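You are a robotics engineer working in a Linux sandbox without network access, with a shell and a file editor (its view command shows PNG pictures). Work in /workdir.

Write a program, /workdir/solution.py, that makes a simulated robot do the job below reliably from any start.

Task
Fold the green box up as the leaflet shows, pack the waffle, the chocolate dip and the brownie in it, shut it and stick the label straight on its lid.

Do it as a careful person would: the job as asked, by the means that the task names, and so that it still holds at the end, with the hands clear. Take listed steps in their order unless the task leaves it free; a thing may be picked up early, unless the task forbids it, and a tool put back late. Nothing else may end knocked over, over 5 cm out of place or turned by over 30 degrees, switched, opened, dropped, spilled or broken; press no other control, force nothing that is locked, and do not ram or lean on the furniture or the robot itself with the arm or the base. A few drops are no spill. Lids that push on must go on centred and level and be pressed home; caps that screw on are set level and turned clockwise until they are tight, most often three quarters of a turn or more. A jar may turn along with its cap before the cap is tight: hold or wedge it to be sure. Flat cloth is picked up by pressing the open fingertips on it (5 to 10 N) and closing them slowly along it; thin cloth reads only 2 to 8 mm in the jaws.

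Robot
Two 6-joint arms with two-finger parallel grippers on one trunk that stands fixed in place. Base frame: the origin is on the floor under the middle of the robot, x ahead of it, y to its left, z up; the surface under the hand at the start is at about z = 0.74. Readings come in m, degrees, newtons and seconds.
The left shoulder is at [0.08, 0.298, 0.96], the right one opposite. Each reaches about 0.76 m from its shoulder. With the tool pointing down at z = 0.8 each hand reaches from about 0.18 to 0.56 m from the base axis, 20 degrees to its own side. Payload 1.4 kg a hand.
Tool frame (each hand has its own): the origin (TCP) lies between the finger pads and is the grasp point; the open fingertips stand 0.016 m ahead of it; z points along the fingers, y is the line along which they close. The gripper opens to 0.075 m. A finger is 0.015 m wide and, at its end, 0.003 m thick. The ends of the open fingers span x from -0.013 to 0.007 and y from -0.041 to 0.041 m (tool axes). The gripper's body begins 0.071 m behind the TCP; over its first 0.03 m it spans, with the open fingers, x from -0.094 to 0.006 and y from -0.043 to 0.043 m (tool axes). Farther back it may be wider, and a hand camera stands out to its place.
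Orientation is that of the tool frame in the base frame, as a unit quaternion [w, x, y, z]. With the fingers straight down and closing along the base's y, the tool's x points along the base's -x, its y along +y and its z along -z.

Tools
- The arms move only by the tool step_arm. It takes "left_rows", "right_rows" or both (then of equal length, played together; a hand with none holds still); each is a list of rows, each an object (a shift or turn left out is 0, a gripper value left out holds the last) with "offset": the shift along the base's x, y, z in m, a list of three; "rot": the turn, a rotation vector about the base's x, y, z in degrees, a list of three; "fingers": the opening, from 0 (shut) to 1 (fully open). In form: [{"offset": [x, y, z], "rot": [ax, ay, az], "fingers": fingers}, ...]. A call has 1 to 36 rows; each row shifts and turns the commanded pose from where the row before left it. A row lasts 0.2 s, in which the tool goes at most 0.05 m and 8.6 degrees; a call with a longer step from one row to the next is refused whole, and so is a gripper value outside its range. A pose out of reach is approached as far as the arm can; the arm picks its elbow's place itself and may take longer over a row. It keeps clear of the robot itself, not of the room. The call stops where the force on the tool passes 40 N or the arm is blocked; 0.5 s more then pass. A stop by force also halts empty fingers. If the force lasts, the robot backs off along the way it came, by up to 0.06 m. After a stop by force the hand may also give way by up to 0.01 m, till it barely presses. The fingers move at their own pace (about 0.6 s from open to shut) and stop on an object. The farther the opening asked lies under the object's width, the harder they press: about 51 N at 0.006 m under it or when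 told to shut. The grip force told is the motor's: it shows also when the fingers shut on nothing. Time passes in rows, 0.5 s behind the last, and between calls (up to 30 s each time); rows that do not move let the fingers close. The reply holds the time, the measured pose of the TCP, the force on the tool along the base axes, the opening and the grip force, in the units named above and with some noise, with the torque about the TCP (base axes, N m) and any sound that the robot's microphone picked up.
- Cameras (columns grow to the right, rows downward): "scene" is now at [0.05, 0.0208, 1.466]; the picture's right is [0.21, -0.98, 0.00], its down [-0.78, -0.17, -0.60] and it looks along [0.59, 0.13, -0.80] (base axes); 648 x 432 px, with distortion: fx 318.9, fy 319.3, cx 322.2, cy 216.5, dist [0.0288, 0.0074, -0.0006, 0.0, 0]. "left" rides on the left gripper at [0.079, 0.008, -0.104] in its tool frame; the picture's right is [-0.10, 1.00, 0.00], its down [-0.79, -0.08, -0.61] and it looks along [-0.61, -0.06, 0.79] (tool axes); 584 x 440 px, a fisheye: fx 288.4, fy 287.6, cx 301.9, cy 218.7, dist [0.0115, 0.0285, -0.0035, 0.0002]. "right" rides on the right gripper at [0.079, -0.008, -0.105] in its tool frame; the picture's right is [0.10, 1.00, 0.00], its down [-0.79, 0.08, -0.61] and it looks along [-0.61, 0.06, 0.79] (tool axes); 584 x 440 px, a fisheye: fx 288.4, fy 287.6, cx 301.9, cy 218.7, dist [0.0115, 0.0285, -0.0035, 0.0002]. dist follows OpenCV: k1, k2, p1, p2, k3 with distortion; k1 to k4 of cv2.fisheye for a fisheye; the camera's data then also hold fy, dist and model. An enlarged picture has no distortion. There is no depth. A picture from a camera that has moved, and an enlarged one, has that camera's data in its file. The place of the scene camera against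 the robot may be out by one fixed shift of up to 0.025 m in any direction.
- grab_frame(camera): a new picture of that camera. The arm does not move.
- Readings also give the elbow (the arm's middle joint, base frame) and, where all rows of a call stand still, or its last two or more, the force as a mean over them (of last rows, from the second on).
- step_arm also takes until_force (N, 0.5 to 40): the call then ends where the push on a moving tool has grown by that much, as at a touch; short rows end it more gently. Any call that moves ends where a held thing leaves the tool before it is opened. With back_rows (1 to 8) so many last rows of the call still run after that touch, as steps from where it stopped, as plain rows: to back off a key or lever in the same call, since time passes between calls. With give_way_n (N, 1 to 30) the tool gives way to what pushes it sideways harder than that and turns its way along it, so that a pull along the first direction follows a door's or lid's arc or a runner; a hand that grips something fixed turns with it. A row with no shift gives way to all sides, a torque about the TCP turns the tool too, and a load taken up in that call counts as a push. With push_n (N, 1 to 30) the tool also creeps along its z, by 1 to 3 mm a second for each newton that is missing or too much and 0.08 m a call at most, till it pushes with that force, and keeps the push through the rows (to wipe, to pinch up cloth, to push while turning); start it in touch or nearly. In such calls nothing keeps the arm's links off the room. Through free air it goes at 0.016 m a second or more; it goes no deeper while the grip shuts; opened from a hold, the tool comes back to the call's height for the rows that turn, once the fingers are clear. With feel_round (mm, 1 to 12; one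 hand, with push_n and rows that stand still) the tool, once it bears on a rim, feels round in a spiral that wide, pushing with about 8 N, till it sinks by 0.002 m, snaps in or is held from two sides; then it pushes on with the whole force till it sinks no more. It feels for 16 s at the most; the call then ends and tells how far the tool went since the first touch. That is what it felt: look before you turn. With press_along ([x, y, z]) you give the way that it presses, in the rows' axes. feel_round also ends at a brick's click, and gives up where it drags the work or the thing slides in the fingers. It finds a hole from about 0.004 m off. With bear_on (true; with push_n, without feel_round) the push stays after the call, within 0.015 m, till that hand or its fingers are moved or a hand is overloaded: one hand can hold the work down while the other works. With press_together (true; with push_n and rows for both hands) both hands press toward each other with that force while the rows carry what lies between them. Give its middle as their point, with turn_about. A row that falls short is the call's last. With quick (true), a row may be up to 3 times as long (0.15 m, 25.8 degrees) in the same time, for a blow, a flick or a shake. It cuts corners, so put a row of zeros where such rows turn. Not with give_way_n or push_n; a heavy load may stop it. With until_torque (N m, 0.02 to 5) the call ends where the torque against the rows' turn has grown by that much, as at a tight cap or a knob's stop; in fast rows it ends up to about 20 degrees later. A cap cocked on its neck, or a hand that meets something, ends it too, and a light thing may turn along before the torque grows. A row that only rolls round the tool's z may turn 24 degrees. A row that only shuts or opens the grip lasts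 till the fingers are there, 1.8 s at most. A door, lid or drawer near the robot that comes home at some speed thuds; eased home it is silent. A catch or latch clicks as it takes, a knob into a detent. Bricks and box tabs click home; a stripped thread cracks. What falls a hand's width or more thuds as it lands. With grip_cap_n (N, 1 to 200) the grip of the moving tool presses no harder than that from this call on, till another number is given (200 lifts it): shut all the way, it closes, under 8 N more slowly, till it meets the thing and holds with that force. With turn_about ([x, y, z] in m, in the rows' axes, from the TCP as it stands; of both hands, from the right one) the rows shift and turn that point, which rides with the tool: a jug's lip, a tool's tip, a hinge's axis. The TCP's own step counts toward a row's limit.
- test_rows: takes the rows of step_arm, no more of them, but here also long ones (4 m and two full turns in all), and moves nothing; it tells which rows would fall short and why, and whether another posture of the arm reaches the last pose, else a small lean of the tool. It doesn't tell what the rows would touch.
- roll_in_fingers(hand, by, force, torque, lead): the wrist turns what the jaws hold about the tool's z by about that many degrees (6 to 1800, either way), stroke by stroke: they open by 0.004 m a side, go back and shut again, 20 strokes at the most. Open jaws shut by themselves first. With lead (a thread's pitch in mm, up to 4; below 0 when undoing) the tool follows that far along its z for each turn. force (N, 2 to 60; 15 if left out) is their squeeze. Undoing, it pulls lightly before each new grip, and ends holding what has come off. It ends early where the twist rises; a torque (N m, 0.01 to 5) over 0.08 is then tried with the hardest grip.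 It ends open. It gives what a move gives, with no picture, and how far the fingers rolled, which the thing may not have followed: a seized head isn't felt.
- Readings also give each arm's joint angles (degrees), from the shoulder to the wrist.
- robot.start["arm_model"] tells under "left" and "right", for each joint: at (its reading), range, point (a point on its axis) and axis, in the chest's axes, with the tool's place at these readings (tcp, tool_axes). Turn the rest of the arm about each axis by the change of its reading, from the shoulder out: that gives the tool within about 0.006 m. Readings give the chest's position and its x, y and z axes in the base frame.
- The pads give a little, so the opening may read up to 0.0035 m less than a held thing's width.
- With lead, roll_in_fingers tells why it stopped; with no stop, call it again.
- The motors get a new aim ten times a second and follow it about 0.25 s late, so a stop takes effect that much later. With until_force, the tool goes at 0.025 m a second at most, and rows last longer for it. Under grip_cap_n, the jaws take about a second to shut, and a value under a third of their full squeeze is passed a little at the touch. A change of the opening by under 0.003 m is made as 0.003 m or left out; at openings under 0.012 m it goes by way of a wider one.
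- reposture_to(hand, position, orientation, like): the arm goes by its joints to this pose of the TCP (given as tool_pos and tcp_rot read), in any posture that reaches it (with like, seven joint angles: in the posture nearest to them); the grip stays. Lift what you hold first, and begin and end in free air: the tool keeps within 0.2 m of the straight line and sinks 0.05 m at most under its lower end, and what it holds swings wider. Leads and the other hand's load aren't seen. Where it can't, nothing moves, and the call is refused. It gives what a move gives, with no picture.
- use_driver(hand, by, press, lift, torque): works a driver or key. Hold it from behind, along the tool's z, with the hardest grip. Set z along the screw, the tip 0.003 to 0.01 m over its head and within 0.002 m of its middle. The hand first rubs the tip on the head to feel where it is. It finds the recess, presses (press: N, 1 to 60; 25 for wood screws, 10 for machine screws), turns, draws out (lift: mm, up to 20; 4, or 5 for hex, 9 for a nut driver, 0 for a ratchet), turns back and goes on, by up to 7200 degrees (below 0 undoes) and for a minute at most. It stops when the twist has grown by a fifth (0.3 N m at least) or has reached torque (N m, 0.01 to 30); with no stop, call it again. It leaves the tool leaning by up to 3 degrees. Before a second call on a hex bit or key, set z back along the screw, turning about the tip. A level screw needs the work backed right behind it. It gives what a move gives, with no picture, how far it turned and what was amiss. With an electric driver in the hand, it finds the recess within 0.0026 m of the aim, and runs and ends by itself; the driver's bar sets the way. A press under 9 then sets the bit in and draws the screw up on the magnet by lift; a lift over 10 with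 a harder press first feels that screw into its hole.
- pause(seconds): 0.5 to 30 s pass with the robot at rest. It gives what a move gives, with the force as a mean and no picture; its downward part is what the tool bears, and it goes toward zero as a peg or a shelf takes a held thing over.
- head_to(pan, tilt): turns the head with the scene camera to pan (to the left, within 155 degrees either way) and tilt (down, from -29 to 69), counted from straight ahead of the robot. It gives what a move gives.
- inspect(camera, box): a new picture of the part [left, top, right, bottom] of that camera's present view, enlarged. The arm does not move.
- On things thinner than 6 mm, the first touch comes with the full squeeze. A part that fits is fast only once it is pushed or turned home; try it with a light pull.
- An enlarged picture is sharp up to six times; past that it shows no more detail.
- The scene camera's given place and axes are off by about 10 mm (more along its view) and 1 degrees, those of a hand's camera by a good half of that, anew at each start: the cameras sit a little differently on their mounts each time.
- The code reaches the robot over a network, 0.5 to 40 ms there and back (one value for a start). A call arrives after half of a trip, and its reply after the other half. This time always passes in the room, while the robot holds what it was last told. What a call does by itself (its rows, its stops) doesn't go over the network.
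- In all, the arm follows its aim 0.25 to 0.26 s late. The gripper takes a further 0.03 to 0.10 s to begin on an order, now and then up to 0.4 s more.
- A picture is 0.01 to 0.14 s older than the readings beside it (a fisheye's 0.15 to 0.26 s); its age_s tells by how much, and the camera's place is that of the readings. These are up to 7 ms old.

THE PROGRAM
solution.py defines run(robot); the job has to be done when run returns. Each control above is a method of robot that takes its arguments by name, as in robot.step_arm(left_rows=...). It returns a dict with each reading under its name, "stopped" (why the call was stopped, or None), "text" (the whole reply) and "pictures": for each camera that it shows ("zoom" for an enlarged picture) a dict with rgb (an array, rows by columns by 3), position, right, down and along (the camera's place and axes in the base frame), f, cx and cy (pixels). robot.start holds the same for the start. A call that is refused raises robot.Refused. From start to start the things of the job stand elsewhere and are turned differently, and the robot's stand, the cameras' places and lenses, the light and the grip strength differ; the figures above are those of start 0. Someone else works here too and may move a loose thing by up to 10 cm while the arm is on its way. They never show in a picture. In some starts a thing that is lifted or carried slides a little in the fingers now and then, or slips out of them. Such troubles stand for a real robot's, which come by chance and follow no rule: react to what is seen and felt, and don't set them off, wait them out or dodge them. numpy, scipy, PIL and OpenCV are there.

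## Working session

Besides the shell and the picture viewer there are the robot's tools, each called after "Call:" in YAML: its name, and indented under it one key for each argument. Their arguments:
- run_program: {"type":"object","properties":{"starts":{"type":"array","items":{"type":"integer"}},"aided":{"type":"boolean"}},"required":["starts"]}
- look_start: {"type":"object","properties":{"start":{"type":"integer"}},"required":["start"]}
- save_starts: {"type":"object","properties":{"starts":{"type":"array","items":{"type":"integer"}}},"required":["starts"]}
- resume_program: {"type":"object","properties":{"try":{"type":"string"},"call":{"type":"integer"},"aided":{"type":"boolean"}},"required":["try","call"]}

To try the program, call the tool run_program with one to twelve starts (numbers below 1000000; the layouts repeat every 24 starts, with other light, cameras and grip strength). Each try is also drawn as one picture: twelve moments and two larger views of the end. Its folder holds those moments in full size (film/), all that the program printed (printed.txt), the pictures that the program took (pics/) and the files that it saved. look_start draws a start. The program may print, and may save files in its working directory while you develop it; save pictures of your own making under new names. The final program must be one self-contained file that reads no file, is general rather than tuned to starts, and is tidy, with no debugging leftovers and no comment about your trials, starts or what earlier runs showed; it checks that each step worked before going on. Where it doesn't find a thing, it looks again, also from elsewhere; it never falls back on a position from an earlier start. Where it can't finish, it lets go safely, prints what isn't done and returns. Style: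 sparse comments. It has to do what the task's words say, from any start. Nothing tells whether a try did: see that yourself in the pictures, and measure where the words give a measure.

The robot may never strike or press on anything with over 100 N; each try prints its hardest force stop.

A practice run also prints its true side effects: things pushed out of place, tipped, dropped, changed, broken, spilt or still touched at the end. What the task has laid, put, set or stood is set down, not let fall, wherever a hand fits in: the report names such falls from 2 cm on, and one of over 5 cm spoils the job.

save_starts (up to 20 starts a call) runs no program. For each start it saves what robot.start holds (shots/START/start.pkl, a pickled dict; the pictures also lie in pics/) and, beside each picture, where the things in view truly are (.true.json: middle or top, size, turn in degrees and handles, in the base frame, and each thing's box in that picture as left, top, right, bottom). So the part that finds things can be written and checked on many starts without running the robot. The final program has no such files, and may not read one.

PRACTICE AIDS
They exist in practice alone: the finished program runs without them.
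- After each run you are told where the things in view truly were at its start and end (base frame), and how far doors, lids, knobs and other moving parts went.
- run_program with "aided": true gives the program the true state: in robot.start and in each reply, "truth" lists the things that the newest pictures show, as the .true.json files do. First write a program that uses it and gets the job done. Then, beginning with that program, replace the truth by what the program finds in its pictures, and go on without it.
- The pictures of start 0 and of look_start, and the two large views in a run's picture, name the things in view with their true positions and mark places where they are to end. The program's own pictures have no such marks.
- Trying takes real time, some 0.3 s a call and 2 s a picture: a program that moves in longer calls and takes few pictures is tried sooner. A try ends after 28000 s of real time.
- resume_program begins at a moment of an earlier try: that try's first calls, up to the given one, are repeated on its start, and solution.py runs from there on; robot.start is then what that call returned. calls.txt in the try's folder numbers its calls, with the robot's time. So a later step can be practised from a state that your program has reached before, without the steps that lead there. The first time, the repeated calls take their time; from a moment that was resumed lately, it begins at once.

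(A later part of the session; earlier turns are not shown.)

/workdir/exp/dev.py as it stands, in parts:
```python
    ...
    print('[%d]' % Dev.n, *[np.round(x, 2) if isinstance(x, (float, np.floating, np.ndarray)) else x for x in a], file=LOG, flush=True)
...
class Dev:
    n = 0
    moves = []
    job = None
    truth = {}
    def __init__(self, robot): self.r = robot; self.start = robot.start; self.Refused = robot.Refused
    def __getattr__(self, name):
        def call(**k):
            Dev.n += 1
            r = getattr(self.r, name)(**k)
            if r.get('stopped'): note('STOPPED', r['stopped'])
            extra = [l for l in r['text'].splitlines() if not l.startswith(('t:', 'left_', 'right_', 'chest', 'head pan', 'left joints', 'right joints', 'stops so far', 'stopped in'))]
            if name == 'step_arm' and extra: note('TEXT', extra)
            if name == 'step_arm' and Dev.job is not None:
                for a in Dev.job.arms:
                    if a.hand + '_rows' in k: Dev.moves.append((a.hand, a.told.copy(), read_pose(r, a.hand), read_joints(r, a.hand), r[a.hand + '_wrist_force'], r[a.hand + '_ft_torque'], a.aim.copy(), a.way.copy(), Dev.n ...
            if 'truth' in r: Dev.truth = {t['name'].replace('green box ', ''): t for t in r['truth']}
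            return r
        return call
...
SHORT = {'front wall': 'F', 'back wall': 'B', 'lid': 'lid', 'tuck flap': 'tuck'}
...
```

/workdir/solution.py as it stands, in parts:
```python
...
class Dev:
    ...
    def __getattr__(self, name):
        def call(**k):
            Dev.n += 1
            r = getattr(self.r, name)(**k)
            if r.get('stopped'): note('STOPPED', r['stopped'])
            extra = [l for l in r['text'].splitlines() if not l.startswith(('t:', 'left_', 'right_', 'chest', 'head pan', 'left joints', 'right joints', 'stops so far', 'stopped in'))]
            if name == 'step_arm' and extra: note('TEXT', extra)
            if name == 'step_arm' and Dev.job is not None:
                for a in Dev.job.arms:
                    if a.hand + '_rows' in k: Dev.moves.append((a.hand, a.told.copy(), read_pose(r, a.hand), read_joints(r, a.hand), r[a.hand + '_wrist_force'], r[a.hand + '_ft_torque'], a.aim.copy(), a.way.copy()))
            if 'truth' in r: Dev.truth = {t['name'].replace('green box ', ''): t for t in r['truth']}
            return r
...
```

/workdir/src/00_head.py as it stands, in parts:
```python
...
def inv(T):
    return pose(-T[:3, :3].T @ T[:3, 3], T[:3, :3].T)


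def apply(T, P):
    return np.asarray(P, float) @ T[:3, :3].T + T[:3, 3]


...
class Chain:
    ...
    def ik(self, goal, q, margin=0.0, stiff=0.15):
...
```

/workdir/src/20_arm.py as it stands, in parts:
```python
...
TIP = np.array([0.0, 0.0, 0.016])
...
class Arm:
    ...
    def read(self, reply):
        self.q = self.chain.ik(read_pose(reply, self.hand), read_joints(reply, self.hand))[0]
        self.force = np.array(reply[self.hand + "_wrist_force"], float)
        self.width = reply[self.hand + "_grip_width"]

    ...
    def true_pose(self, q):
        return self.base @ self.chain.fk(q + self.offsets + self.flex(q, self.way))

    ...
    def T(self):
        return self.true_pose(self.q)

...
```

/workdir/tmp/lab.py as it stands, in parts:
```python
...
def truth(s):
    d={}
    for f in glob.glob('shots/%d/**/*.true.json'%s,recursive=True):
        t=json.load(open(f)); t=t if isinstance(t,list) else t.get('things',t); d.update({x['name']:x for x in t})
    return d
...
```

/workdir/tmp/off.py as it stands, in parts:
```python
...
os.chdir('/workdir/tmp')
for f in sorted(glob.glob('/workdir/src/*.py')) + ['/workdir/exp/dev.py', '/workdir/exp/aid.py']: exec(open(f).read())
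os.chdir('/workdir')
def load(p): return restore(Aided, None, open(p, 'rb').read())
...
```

Call:
run_program:
  starts: [0,15]
  aided: true

```text
start 0: the program ran to its end; ended at 278 s after 181 calls; force stops 0; side effects: waffle box is still touched; picture: runs/067_start0/film.png
truly, at the start (base frame, m): green box middle [0.432, 0.085, 0.741], turned -76.0 degrees; waffle middle [0.457, 0.403, 0.749], turned 129.0 degrees; green box inside top [0.435, 0.086, 0.743], turned -76.0 degrees; chocolate dip middle [0.32, 0.573, 0.748], turned -28.0 degrees; brownie middle [0.336, 0.398, 0.748], turned 170.0 degrees; label middle [0.402, -0.283, 0.815], turned -84.0 degrees; label feeder middle [0.439, -0.279, 0.777], turned -84.0 degrees; green box left inner wall middle [0.379, 0.29, 0.741], turned to 0.0 degrees (shut 90.0, open 0.0); green box left front ear middle [0.309, 0.185, 0.741], turned to -0.0 degrees (shut 90.0, open 0.0); green box left wall top middle [0.388, 0.255, 0.741], turned to 0.0 degrees (shut 90.0, open 0.0); green box left outer wall middle [0.397, 0.219, 0.741], turned to 0.0 degrees (shut 90.0, open 0.0); green box left back ear middle [0.491, 0.233, 0.741], turned to 0.0 degrees (shut 90.0, open 0.0); green box front wall middle [0.339, 0.062, 0.741], turned to 0.0 degrees (shut 90.0, open 0.0); green box right inner wall middle [0.485, -0.119, 0.741], turned to 0.0 degrees (shut 90.0, open 0.0); green box back wall middle [0.524, 0.109, 0.741], turned to -0.0 degrees (shut 90.0, open 0.0); green box right front ear middle [0.372, -0.062, 0.741], turned to -0.0 degrees (shut 90.0, open 0.0)
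truly, at the end (base frame, m): green box middle [0.418, 0.079, 0.741], turned -90.0 degrees; waffle middle [0.428, 0.448, 0.749], turned 129.0 degrees; green box inside top [0.422, 0.079, 0.743], turned -90.0 degrees; chocolate dip middle [0.32, 0.573, 0.748], turned -28.0 degrees; brownie middle [0.336, 0.398, 0.748], turned 170.0 degrees; label middle [0.402, -0.283, 0.815], turned -84.0 degrees; green box back wall middle [0.514, 0.079, 0.742], turned to 0.0 degrees (shut 90.0, open 0.0); green box front wall middle [0.351, 0.079, 0.775], turned to 81.1 degrees (shut 90.0, open 0.0); green box right outer wall middle [0.418, -0.059, 0.742], turned to 0.0 degrees (shut 90.0, open 0.0); green box left front ear middle [0.336, 0.201, 0.771], turned to -35.5 degrees (shut 90.0, open 0.0); green box right back ear middle [0.512, -0.049, 0.742], turned to 0.8 degrees (shut 90.0, open 0.0); green box left outer wall middle [0.418, 0.216, 0.742], turned to 0.0 degrees (shut 90.0, open 0.0); green box right front ear middle [0.336, -0.043, 0.771], turned to -35.5 degrees (shut 90.0, open 0.0); green box left wall top middle [0.418, 0.254, 0.742], turned to 1.1 degrees (shut 90.0, open 0.0); green box right wall top middle [0.418, -0.096, 0.742], turned to -0.0 degrees (shut 90.0, open 0.0); green box left back ear middle [0.512, 0.177, 0.769], turned to 93.8 degrees (shut 90.0, open 0.0)
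truly, parts that move: green box left inner wall turns from 90 (shut) to 0 (open) degrees: 0 at the start, 0 to 0 on the way, -0 at the end; green box left front ear turns from 90 (shut) to 0 (open) degrees: -0 at the start, -78.5 to 54 on the way, -35.5 at the end; green box left wall top turns from 90 (shut) to 0 (open) degrees: 0 at the start, 0 to 1.1 on the way, 1.1 at the end; green box left outer wall turns from 90 (shut) to 0 (open) degrees: 0 at the start, -0.1 to 0.1 on the way, 0 at the end; green box left back ear turns from 90 (shut) to 0 (open) degrees: 0 at the start, 0 to 172 on the way, 93.8 at the end; green box front wall turns from 90 (shut) to 0 (open) degrees: 0 at the start, 0 to 161.7 on the way, 81.1 at the end; green box right inner wall turns from 90 (shut) to 0 (open) degrees: 0 at the start, 0 to 0 on the way, -0 at the end; green box back wall turns from 90 (shut) to 0 (open) degrees: -0 at the start, -0 to -0 on the way, 0 at the end

start 15: the program ran to its end; ended at 421 s after 261 calls; force stops 0; side effects: waffle box is still touched; picture: runs/067_start15/film.png
truly, at the start (base frame, m): green box middle [0.461, -0.039, 0.741], turned -118.0 degrees; waffle middle [0.745, 0.226, 0.749], turned 78.0 degrees; green box inside top [0.465, -0.041, 0.743], turned -118.0 degrees; chocolate dip middle [0.415, 0.287, 0.748], turned -85.0 degrees; brownie middle [0.294, 0.381, 0.748], turned 167.0 degrees; label middle [0.388, -0.398, 0.815], turned -96.0 degrees; green box left front ear middle [0.438, 0.118, 0.741], turned to -0.0 degrees (shut 90.0, open 0.0); label feeder middle [0.425, -0.402, 0.777], turned -96.0 degrees; green box front wall middle [0.377, 0.006, 0.741], turned to 0.0 degrees (shut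 90.0, open 0.0); green box left wall top middle [0.543, 0.116, 0.741], turned to 0.0 degrees (shut 90.0, open 0.0); green box left outer wall middle [0.526, 0.083, 0.741], turned to 0.0 degrees (shut 90.0, open 0.0); green box left inner wall middle [0.56, 0.148, 0.741], turned to 0.0 degrees (shut 90.0, open 0.0); green box right inner wall middle [0.363, -0.226, 0.741], turned to 0.0 degrees (shut 90.0, open 0.0); green box right wall top middle [0.38, -0.193, 0.741], turned to 0.0 degrees (shut 90.0, open 0.0); green box right front ear middle [0.319, -0.107, 0.741], turned to -0.0 degrees (shut 90.0, open 0.0); green box left back ear middle [0.604, 0.03, 0.741], turned to 0.0 degrees (shut 90.0, open 0.0)
truly, at the end (base frame, m): green box middle [0.415, 0.046, 0.741], turned -93.0 degrees; waffle middle [0.745, 0.226, 0.749], turned 78.0 degrees; green box inside top [0.419, 0.046, 0.743], turned -93.0 degrees; chocolate dip middle [0.433, 0.366, 0.748], turned -86.0 degrees; brownie middle [0.294, 0.381, 0.748], turned 167.0 degrees; label middle [0.388, -0.398, 0.815], turned -96.0 degrees; green box back wall middle [0.511, 0.041, 0.741], turned to 0.0 degrees (shut 90.0, open 0.0); green box front wall middle [0.34, 0.05, 0.772], turned to 65.3 degrees (shut 90.0, open 0.0); green box right inner wall middle [0.405, -0.135, 0.815], turned to 1.4 degrees (shut 90.0, open 0.0); green box left front ear middle [0.371, 0.148, 0.783], turned to 91.2 degrees (shut 90.0, open 0.0); green box left outer wall middle [0.423, 0.176, 0.762], turned to 36.6 degrees (shut 90.0, open 0.0); green box left back ear middle [0.515, 0.139, 0.769], turned to 93.8 degrees (shut 90.0, open 0.0); green box right wall top middle [0.407, -0.113, 0.786], turned to 14.5 degrees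 (shut 90.0, open 0.0); green box left wall top middle [0.424, 0.206, 0.785], turned to 17.0 degrees (shut 90.0, open 0.0); green box right front ear middle [0.36, -0.051, 0.783], turned to 90.5 degrees (shut 90.0, open 0.0); green box right back ear middle [0.504, -0.058, 0.769], turned to 92.4 degrees (shut 90.0, open 0.0)
truly, parts that move: green box left front ear turns from 90 (shut) to 0 (open) degrees: -0 at the start, -78.4 to 172 on the way, 91.2 at the end; green box front wall turns from 90 (shut) to 0 (open) degrees: 0 at the start, 0 to 161.7 on the way, 65.3 at the end; green box left wall top turns from 90 (shut) to 0 (open) degrees: 0 at the start, -0.8 to 35.7 on the way, 17 at the end; green box left outer wall turns from 90 (shut) to 0 (open) degrees: 0 at the start, -0.5 to 81.1 on the way, 36.6 at the end; green box left inner wall turns from 90 (shut) to 0 (open) degrees: 0 at the start, -0.9 to 11.3 on the way, 1.4 at the end; green box right inner wall turns from 90 (shut) to 0 (open) degrees: 0 at the start, 0 to 11.8 on the way, 1.4 at the end; green box right wall top turns from 90 (shut) to 0 (open) degrees: 0 at the start, 0 to 28.3 on the way, 14.5 at the end; green box right front ear turns from 90 (shut) to 0 (open) degrees: -0 at the start, -78.4 to 172 on the way, 90.5 at the end
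```

```bash
cd /workdir; for d in $(ls -td runs/*/ | head -2); do echo $d; grep -v CKPT $d/log.txt | cut -c1-200 | tail -32; done
```

```text
runs/067_start15/
[101] == fold_left
[110] look box [0.414, 0.046, 0.741] -93 tilt 0 | 
[118] flat box [0.415, 0.046, 0.741] -93 tilt 0 | beL=172 l tip [-21.9  85.7  10.9] err [-1.   1.7  2.6] F [-1. -1.  8.] w75
[120] look bearL box [0.415, 0.046, 0.741] -93 tilt 0 | beL=94
[131] look fearL box [0.414, 0.046, 0.741] -93 tilt 0 | feL=10
[141] look front box [0.414, 0.046, 0.741] -93 tilt 0 | F=23 feL=28
[144] look fearL box [0.414, 0.046, 0.741] -93 tilt 0 | F=17 feL=10
[154] flat box [0.416, 0.046, 0.741] -93 tilt 0 | F=152 feL=-43 beL=94 tL=1 feR=-43 beR=1 l tip [-36.6  -8.7  25.3] err [ 3.4 -0.7  9. ] F [-1. -8. 22.] w0
[155] flat box [0.416, 0.046, 0.741] -93 tilt 0 | F=162 feL=-78 beL=94 tL=1 feR=-78 beR=1 l tip [-37.   -5.   16.6] err [3.  3.  0.2] F [ 3. -6. 23.] w0
[158] look front box [0.416, 0.046, 0.741] -93 tilt 0 | F=84 feL=-37 beL=94 feR=-37 beR=1
[165] flat box [0.415, 0.046, 0.741] -93 tilt 0 | F=81 feL=172 beL=94 tL=1 feR=-36 beR=1 l tip [-69.8 -54.5  10.9] err [-4.8  3.1 -0.1] F [-1.  6.  0.] w0
[167] look fearL box [0.415, 0.046, 0.741] -93 tilt 0 | F=81 feL=91 beL=94 tL=1 feR=-36 beR=1
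[173] up box [0.415, 0.046, 0.741] -93 tilt 0 | F=81 feL=91 beL=94 oL=1 feR=-36 beR=1 l tip [-50.7   2.8 127.8] err [-1.6  2.8  2.4] F [-2. -5. -1.] w75
[175] look outerL box [0.415, 0.046, 0.741] -93 tilt 0 | F=81 feL=91 beL=94 tL=-1 iL=-1 feR=-36 beR=1
[182] up box [0.415, 0.046, 0.741] -93 tilt 0 | F=81 feL=91 oL=72 tL=36 iL=10 feR=-36 beR=1 l tip [-56.4   2.5 128.4] err [-7.3  2.5  3. ] F [-3. -4.  1.] w75
[184] look outerL box [0.415, 0.046, 0.741] -93 tilt 0 | F=81 feL=91 beL=94 tL=17 iL=1 feR=-36 beR=1
[191] up box [0.415, 0.046, 0.741] -93 tilt 0 | F=81 feL=91 oL=81 tL=25 iL=4 feR=-36 beR=1 l tip [-55.9   2.6 126.3] err [-6.8  2.6  0.9] F [-1. -5. -0.] w75
[193] look outerL box [0.415, 0.046, 0.741] -93 tilt 0 | F=81 feL=91 oL=37 tL=17 iL=1 feR=-36 beR=1
[196] == fold_right
[204] look box [0.415, 0.046, 0.741] -93 tilt 0 | F=81 feL=91 beL=94 oL=37 tL=17 iL=1 feR=-36 beR=1
[215] flat box [0.415, 0.046, 0.741] -93 tilt 0 | F=81 feL=91 beL=94 oL=37 tL=17 beR=172 wR=1 r tip [21.3 83.2  6.4] err [ 0.4 -0.8 -1.8] F [ 1. -0.  6.] w75
[217] look bearR box [0.415, 0.046, 0.741] -93 tilt 0 | F=81 feL=91 beL=94 oL=37 tL=17 iL=1 beR=92 wR=1
[224] flat box [0.415, 0.046, 0.741] -93 tilt 0 | F=58 feL=91 beL=94 oL=37 tL=17 feR=172 beR=92 r tip [ 65.7 -63.6  11.8] err [ 0.7 -6.   0.8] F [-0.  6.  1.] w0
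[226] look fearR box [0.415, 0.046, 0.741] -93 tilt 0 | F=65 feL=91 beL=94 oL=37 tL=17 feR=90 beR=92
[234] up box [0.415, 0.046, 0.741] -93 tilt 0 | F=65 feL=91 beL=94 oL=37 tL=17 iL=1 feR=90 beR=92 oR=1 r tip [ 46.1  -0.2 128.1] err [-3.  -0.2  2.7] F [ 4. -5. -1.] w75
[236] look outerR box [0.415, 0.046, 0.741] -93 tilt 0 | F=65 feL=91 beL=94 oL=37 tL=17 feR=90 beR=92 oR=1
[246] up box [0.415, 0.046, 0.741] -93 tilt 0 | F=65 feL=91 beL=94 oL=37 tL=17 feR=90 oR=78 tR=28 iR=9 r tip [ 49.9   2.9 130.2] err [0.8 2.9 4.8] F [ 5. -4.  0.] w75
[248] look outerR box [0.415, 0.046, 0.741] -93 tilt 0 | F=65 feL=91 beL=94 oL=37 tL=17 feR=90 beR=92 tR=14 iR=1
[258] up box [0.415, 0.046, 0.741] -93 tilt 0 | F=65 feL=91 beL=94 oL=37 tL=17 feR=90 oR=83 tR=22 iR=5 r tip [ 51.6   2.9 128.5] err [2.5 2.9 3.1] F [ 5. -3. -2.] w75
[260] look outerR box [0.415, 0.046, 0.741] -93 tilt 0 | F=65 feL=91 beL=94 oL=37 tL=17 feR=90 beR=92 tR=14 iR=1
[260] TROUBLE the box's outerR panel stays at 1 degrees ['                     ~~~~~~~~~~~~~~~^^', '    self.until(self.lift_side, R, "outerR", 25)', '  File "solution.py", line 1510, in until']
[261] end box [0.415, 0.046, 0.741] -93 tilt 0 | F=65 feL=91 beL=94 oL=37 tL=17 feR=90 beR=92 tR=14 iR=1 
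runs/067_start0/
[0] == calibrate
[41] calibrated [9, 9] [True, True] 0.55
[41] == survey
[42] toff [-4.7  0.6  0. ]
[42] survey w[457, 403, 749],129,t0 c[320, 573, 748],-28,t0 b[336, 398, 748],170,t0 l[402, -283, 815],-84,t0
[42] == choose_place
[42] == arrange
[51] gripped waffle w[461, 405, 749],129,t0 c[320, 573, 748],-28,t0 b[336, 398, 748],170,t0 l[402, -283, 815],-84,t0 l tip [-302.2  107.7    1.8] err [-0.3  4.5  0.4] F [-1. -1.  2.] w48
[61] set down w[428, 448, 749],129,t0 c[320, 573, 748],-28,t0 b[336, 398, 748],170,t0 l[402, -283, 815],-84,t0 l tip [-352.2   86.     2.1] err [-1.4  0.   0.7] F [-1.  0.  4.] w48
[65] survey w[428, 448, 749],129,t0 c[320, 573, 748],-28,t0 b[336, 398, 748],170,t0 l[402, -283, 815],-84,t0
[76] look box [0.417, 0.077, 0.742] -85 tilt 0 | 
[85] look box [0.418, 0.08, 0.741] -90 tilt 0 | 
[85] == fold_left
[92] look box [0.418, 0.08, 0.741] -90 tilt 0 | 
[103] flat box [0.418, 0.08, 0.741] -90 tilt 0 | beL=172 l tip [-22.5  84.1   7.9] err [-1.6  0.1 -0.3] F [ 0. -0.  9.] w75
[105] look bearL box [0.418, 0.08, 0.741] -90 tilt 0 | beL=94
[117] look fearL box [0.418, 0.08, 0.741] -90 tilt 0 | feL=12
[128] look front box [0.418, 0.08, 0.741] -90 tilt 0 | F=24 feL=29
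[131] look fearL box [0.418, 0.08, 0.741] -90 tilt 0 | F=17 feL=10
[142] flat box [0.419, 0.079, 0.741] -90 tilt 0 | F=152 feL=-43 beL=94 tL=1 feR=-42 beR=1 l tip [-37.7 -12.9  25.2] err [ 2.3 -4.8  8.8] F [ 1. -8. 22.] w0
[143] flat box [0.419, 0.079, 0.741] -90 tilt 0 | F=162 feL=-78 beL=94 tL=1 feR=-78 beR=1 l tip [-37.9  -9.6  16.5] err [ 2.1 -1.5  0.1] F [ 2. -5. 24.] w0
[146] look front box [0.419, 0.079, 0.741] -90 tilt 0 | F=84 feL=-37 beL=94 feR=-37 beR=1
[156] flat box [0.419, 0.079, 0.741] -90 tilt 0 | F=81 feL=-37 beL=94 tL=1 feR=-36 beR=1 l tip [-68.7 -60.2  12.4] err [-3.7 -2.6  1.4] F [-1.  6.  0.] w0
[158] look fearL box [0.419, 0.079, 0.741] -90 tilt 0 | F=81 feL=-37 beL=94 tL=1 feR=-36 beR=1
[167] flat box [0.418, 0.079, 0.741] -90 tilt 0 | F=81 feL=-36 beL=94 tL=1 feR=-36 beR=1 l tip [-68.1 -60.1  13. ] err [-3.1 -2.5  2. ] F [-0.  5.  0.] w0
[169] look fearL box [0.418, 0.079, 0.741] -90 tilt 0 | F=81 feL=-36 beL=94 tL=1 feR=-36 beR=1
[178] flat box [0.418, 0.079, 0.741] -90 tilt 0 | F=81 feL=-36 beL=94 tL=1 feR=-36 beR=1 l tip [-67.8 -60.   12.7] err [-2.8 -2.4  1.7] F [-1.  5.  1.] w0
[180] look fearL box [0.418, 0.079, 0.741] -90 tilt 0 | F=81 feL=-36 beL=94 tL=1 feR=-36 beR=1
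[180] TROUBLE the box's fearL panel stays at -36 degrees ['                     ~~~~~~~~~~~~~~~^^', '    self.until(self.crease_front_ear, L, "fearL", 84)', '  File "solution.py", line 1510, in until'
[181] end box [0.418, 0.079, 0.741] -90 tilt 0 | F=81 feL=-36 beL=94 tL=1 feR=-36 beR=1 
```

```bash
cd /workdir; cat > tmp/mv.py <<'E'
exec(open('/workdir/tmp/off.py').read())
run,a,b=sys.argv[1],int(sys.argv[2]),int(sys.argv[3]); d=glob.glob('runs/%s*'%run)[0]
j=load(d+'/ck_end.pkl'); M=pickle.load(open(d+'/moves.pkl','rb'))
vs=sorted(glob.glob(d+'/v*.pkl')); v=[f for f in vs if int(os.path.basename(f)[1:4])<=a]; B=pickle.load(open(v[-1],'rb'))['B'] if v else j.B
for m in M:
    if len(m)>8 and a<=m[8]<=b:
        arm=j.left if m[0]=='left' else j.right; arm.way=m[7]; arm.strain=m[10]
        q=arm.chain.ik(m[2],m[3])[0]; T=inv(B)@arm.true_pose(q); G=inv(B)@m[9]
        tips=[apply(T,TIP+[0,s*m[11]/2,0])*1000 for s in (-1,1)]
        print(m[8],m[0][0],'tips',*np.round(tips,1)[:1+(m[11]>0.01)],'lag',np.round((apply(G,TIP)-apply(T,TIP))*1000,1),'F',np.round(B[:3,:3].T@m[4]),'q',np.round(np.degrees(q)).astype(int),m[12])
E
cat > tmp/mv0.py <<'E'
exec(open('/workdir/tmp/off.py').read())
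d,a,b=sys.argv[1],int(sys.argv[2]),int(sys.argv[3])
j=load(d+'/ck_end.pkl'); M=pickle.load(open(d+'/moves.pkl','rb')); B=j.B
k=0
for line_ in open(d+'/calls.txt'):
    p=line_.split()
    if 'step_arm' in line_:
        n=int(p[0].strip(':.')); 
        for h in ('left','right'):
            if h+'_rows' in line_ or h in line_.split('step_arm')[1]:
                pass
print(open(d+'/calls.txt').read().splitlines()[a-1:a+1])
E
python3 tmp/mv0.py runs/067_start0 147 156 | cut -c1-400
python3 - <<'E'
s=open('/workdir/exp/dev.py').read()
s=s.replace("a.aim.copy(), a.way.copy()))","a.aim.copy(), a.way.copy(), Dev.n, a.goal.copy(), a.strain.copy(), r[a.hand + '_grip_width'], moved(r)))")
s=s.replace("class Dev:\n","""def moved(r):
    new={t['name'].replace('green box ', ''): t for t in r.get('truth',[])}
    return ' '.join('%s=%.0f'%(SHORT[k],t['now']) for k,t in new.items() if k in SHORT and k in Dev.truth and abs(t['now']-Dev.truth[k]['now'])>0.7)
class Dev:
""",1)
open('/workdir/exp/dev.py','w').write(s)
E
```

```text
['147 217.9 s step_arm', '148 220.3 s step_arm']
```

```bash
cd /workdir && wc -l src/*.py exp/*.py && cat build.sh last.sh
```

```text
   135 src/00_head.py
   142 src/10_model.py
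   297 src/20_arm.py
   127 src/30_calib.py
   101 src/50_job.py
    36 src/55_slide.py
   156 src/56_food.py
    67 src/57_layout.py
   224 src/60_fold.py
   116 src/70_lid.py
    75 src/75_label.py
   129 src/80_main.py
    49 exp/aid.py
    32 exp/calib.py
   104 exp/dev.py
    15 exp/e1.py
    17 exp/e10.py
    17 exp/e11.py
    27 exp/e12.py
    12 exp/e13.py
     4 exp/e14.py
     4 exp/e15.py
    18 exp/e2.py
    13 exp/e3.py
    26 exp/e4.py
    27 exp/e5.py
    34 exp/e6.py
    30 exp/e7.py
    28 exp/e8.py
    34 exp/e9.py
    22 exp/f1.py
    16 exp/f2.py
    12 exp/f3.py
    24 exp/g1.py
    12 exp/h1.py
     7 exp/h2.py
    15 exp/h3.py
     5 exp/h4.py
    19 exp/k1.py
    26 exp/k2.py
    12 exp/k3.py
    42 exp/m1.py
    17 exp/prim.py
  2325 total
#!/bin/bash
# ./build.sh exp/x.py [checkpoint.pkl]
cd /workdir; (for f in src/*.py exp/dev.py $1; do cat $f; echo; echo; done
if [ -n "$2" ]; then python3 -c "
import base64,zlib,pickle,sys
b=open('$2','rb').read(); print('CK=%r'%base64.b64encode(zlib.compress(b)).decode()); print('resume at call',pickle.loads(b)[0],file=sys.stderr)"; fi) > solution.py; python3 -m py_compile solution.py && echo built
#!/bin/bash
cd /workdir; d=$(ls -td runs/*/ | head -1); echo $d; cut -c1-${1:-260} $d/log.txt; rm -f tmp/sheet*.jpg; cp $d/sheet*.jpg tmp/ 2>/dev/null
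```

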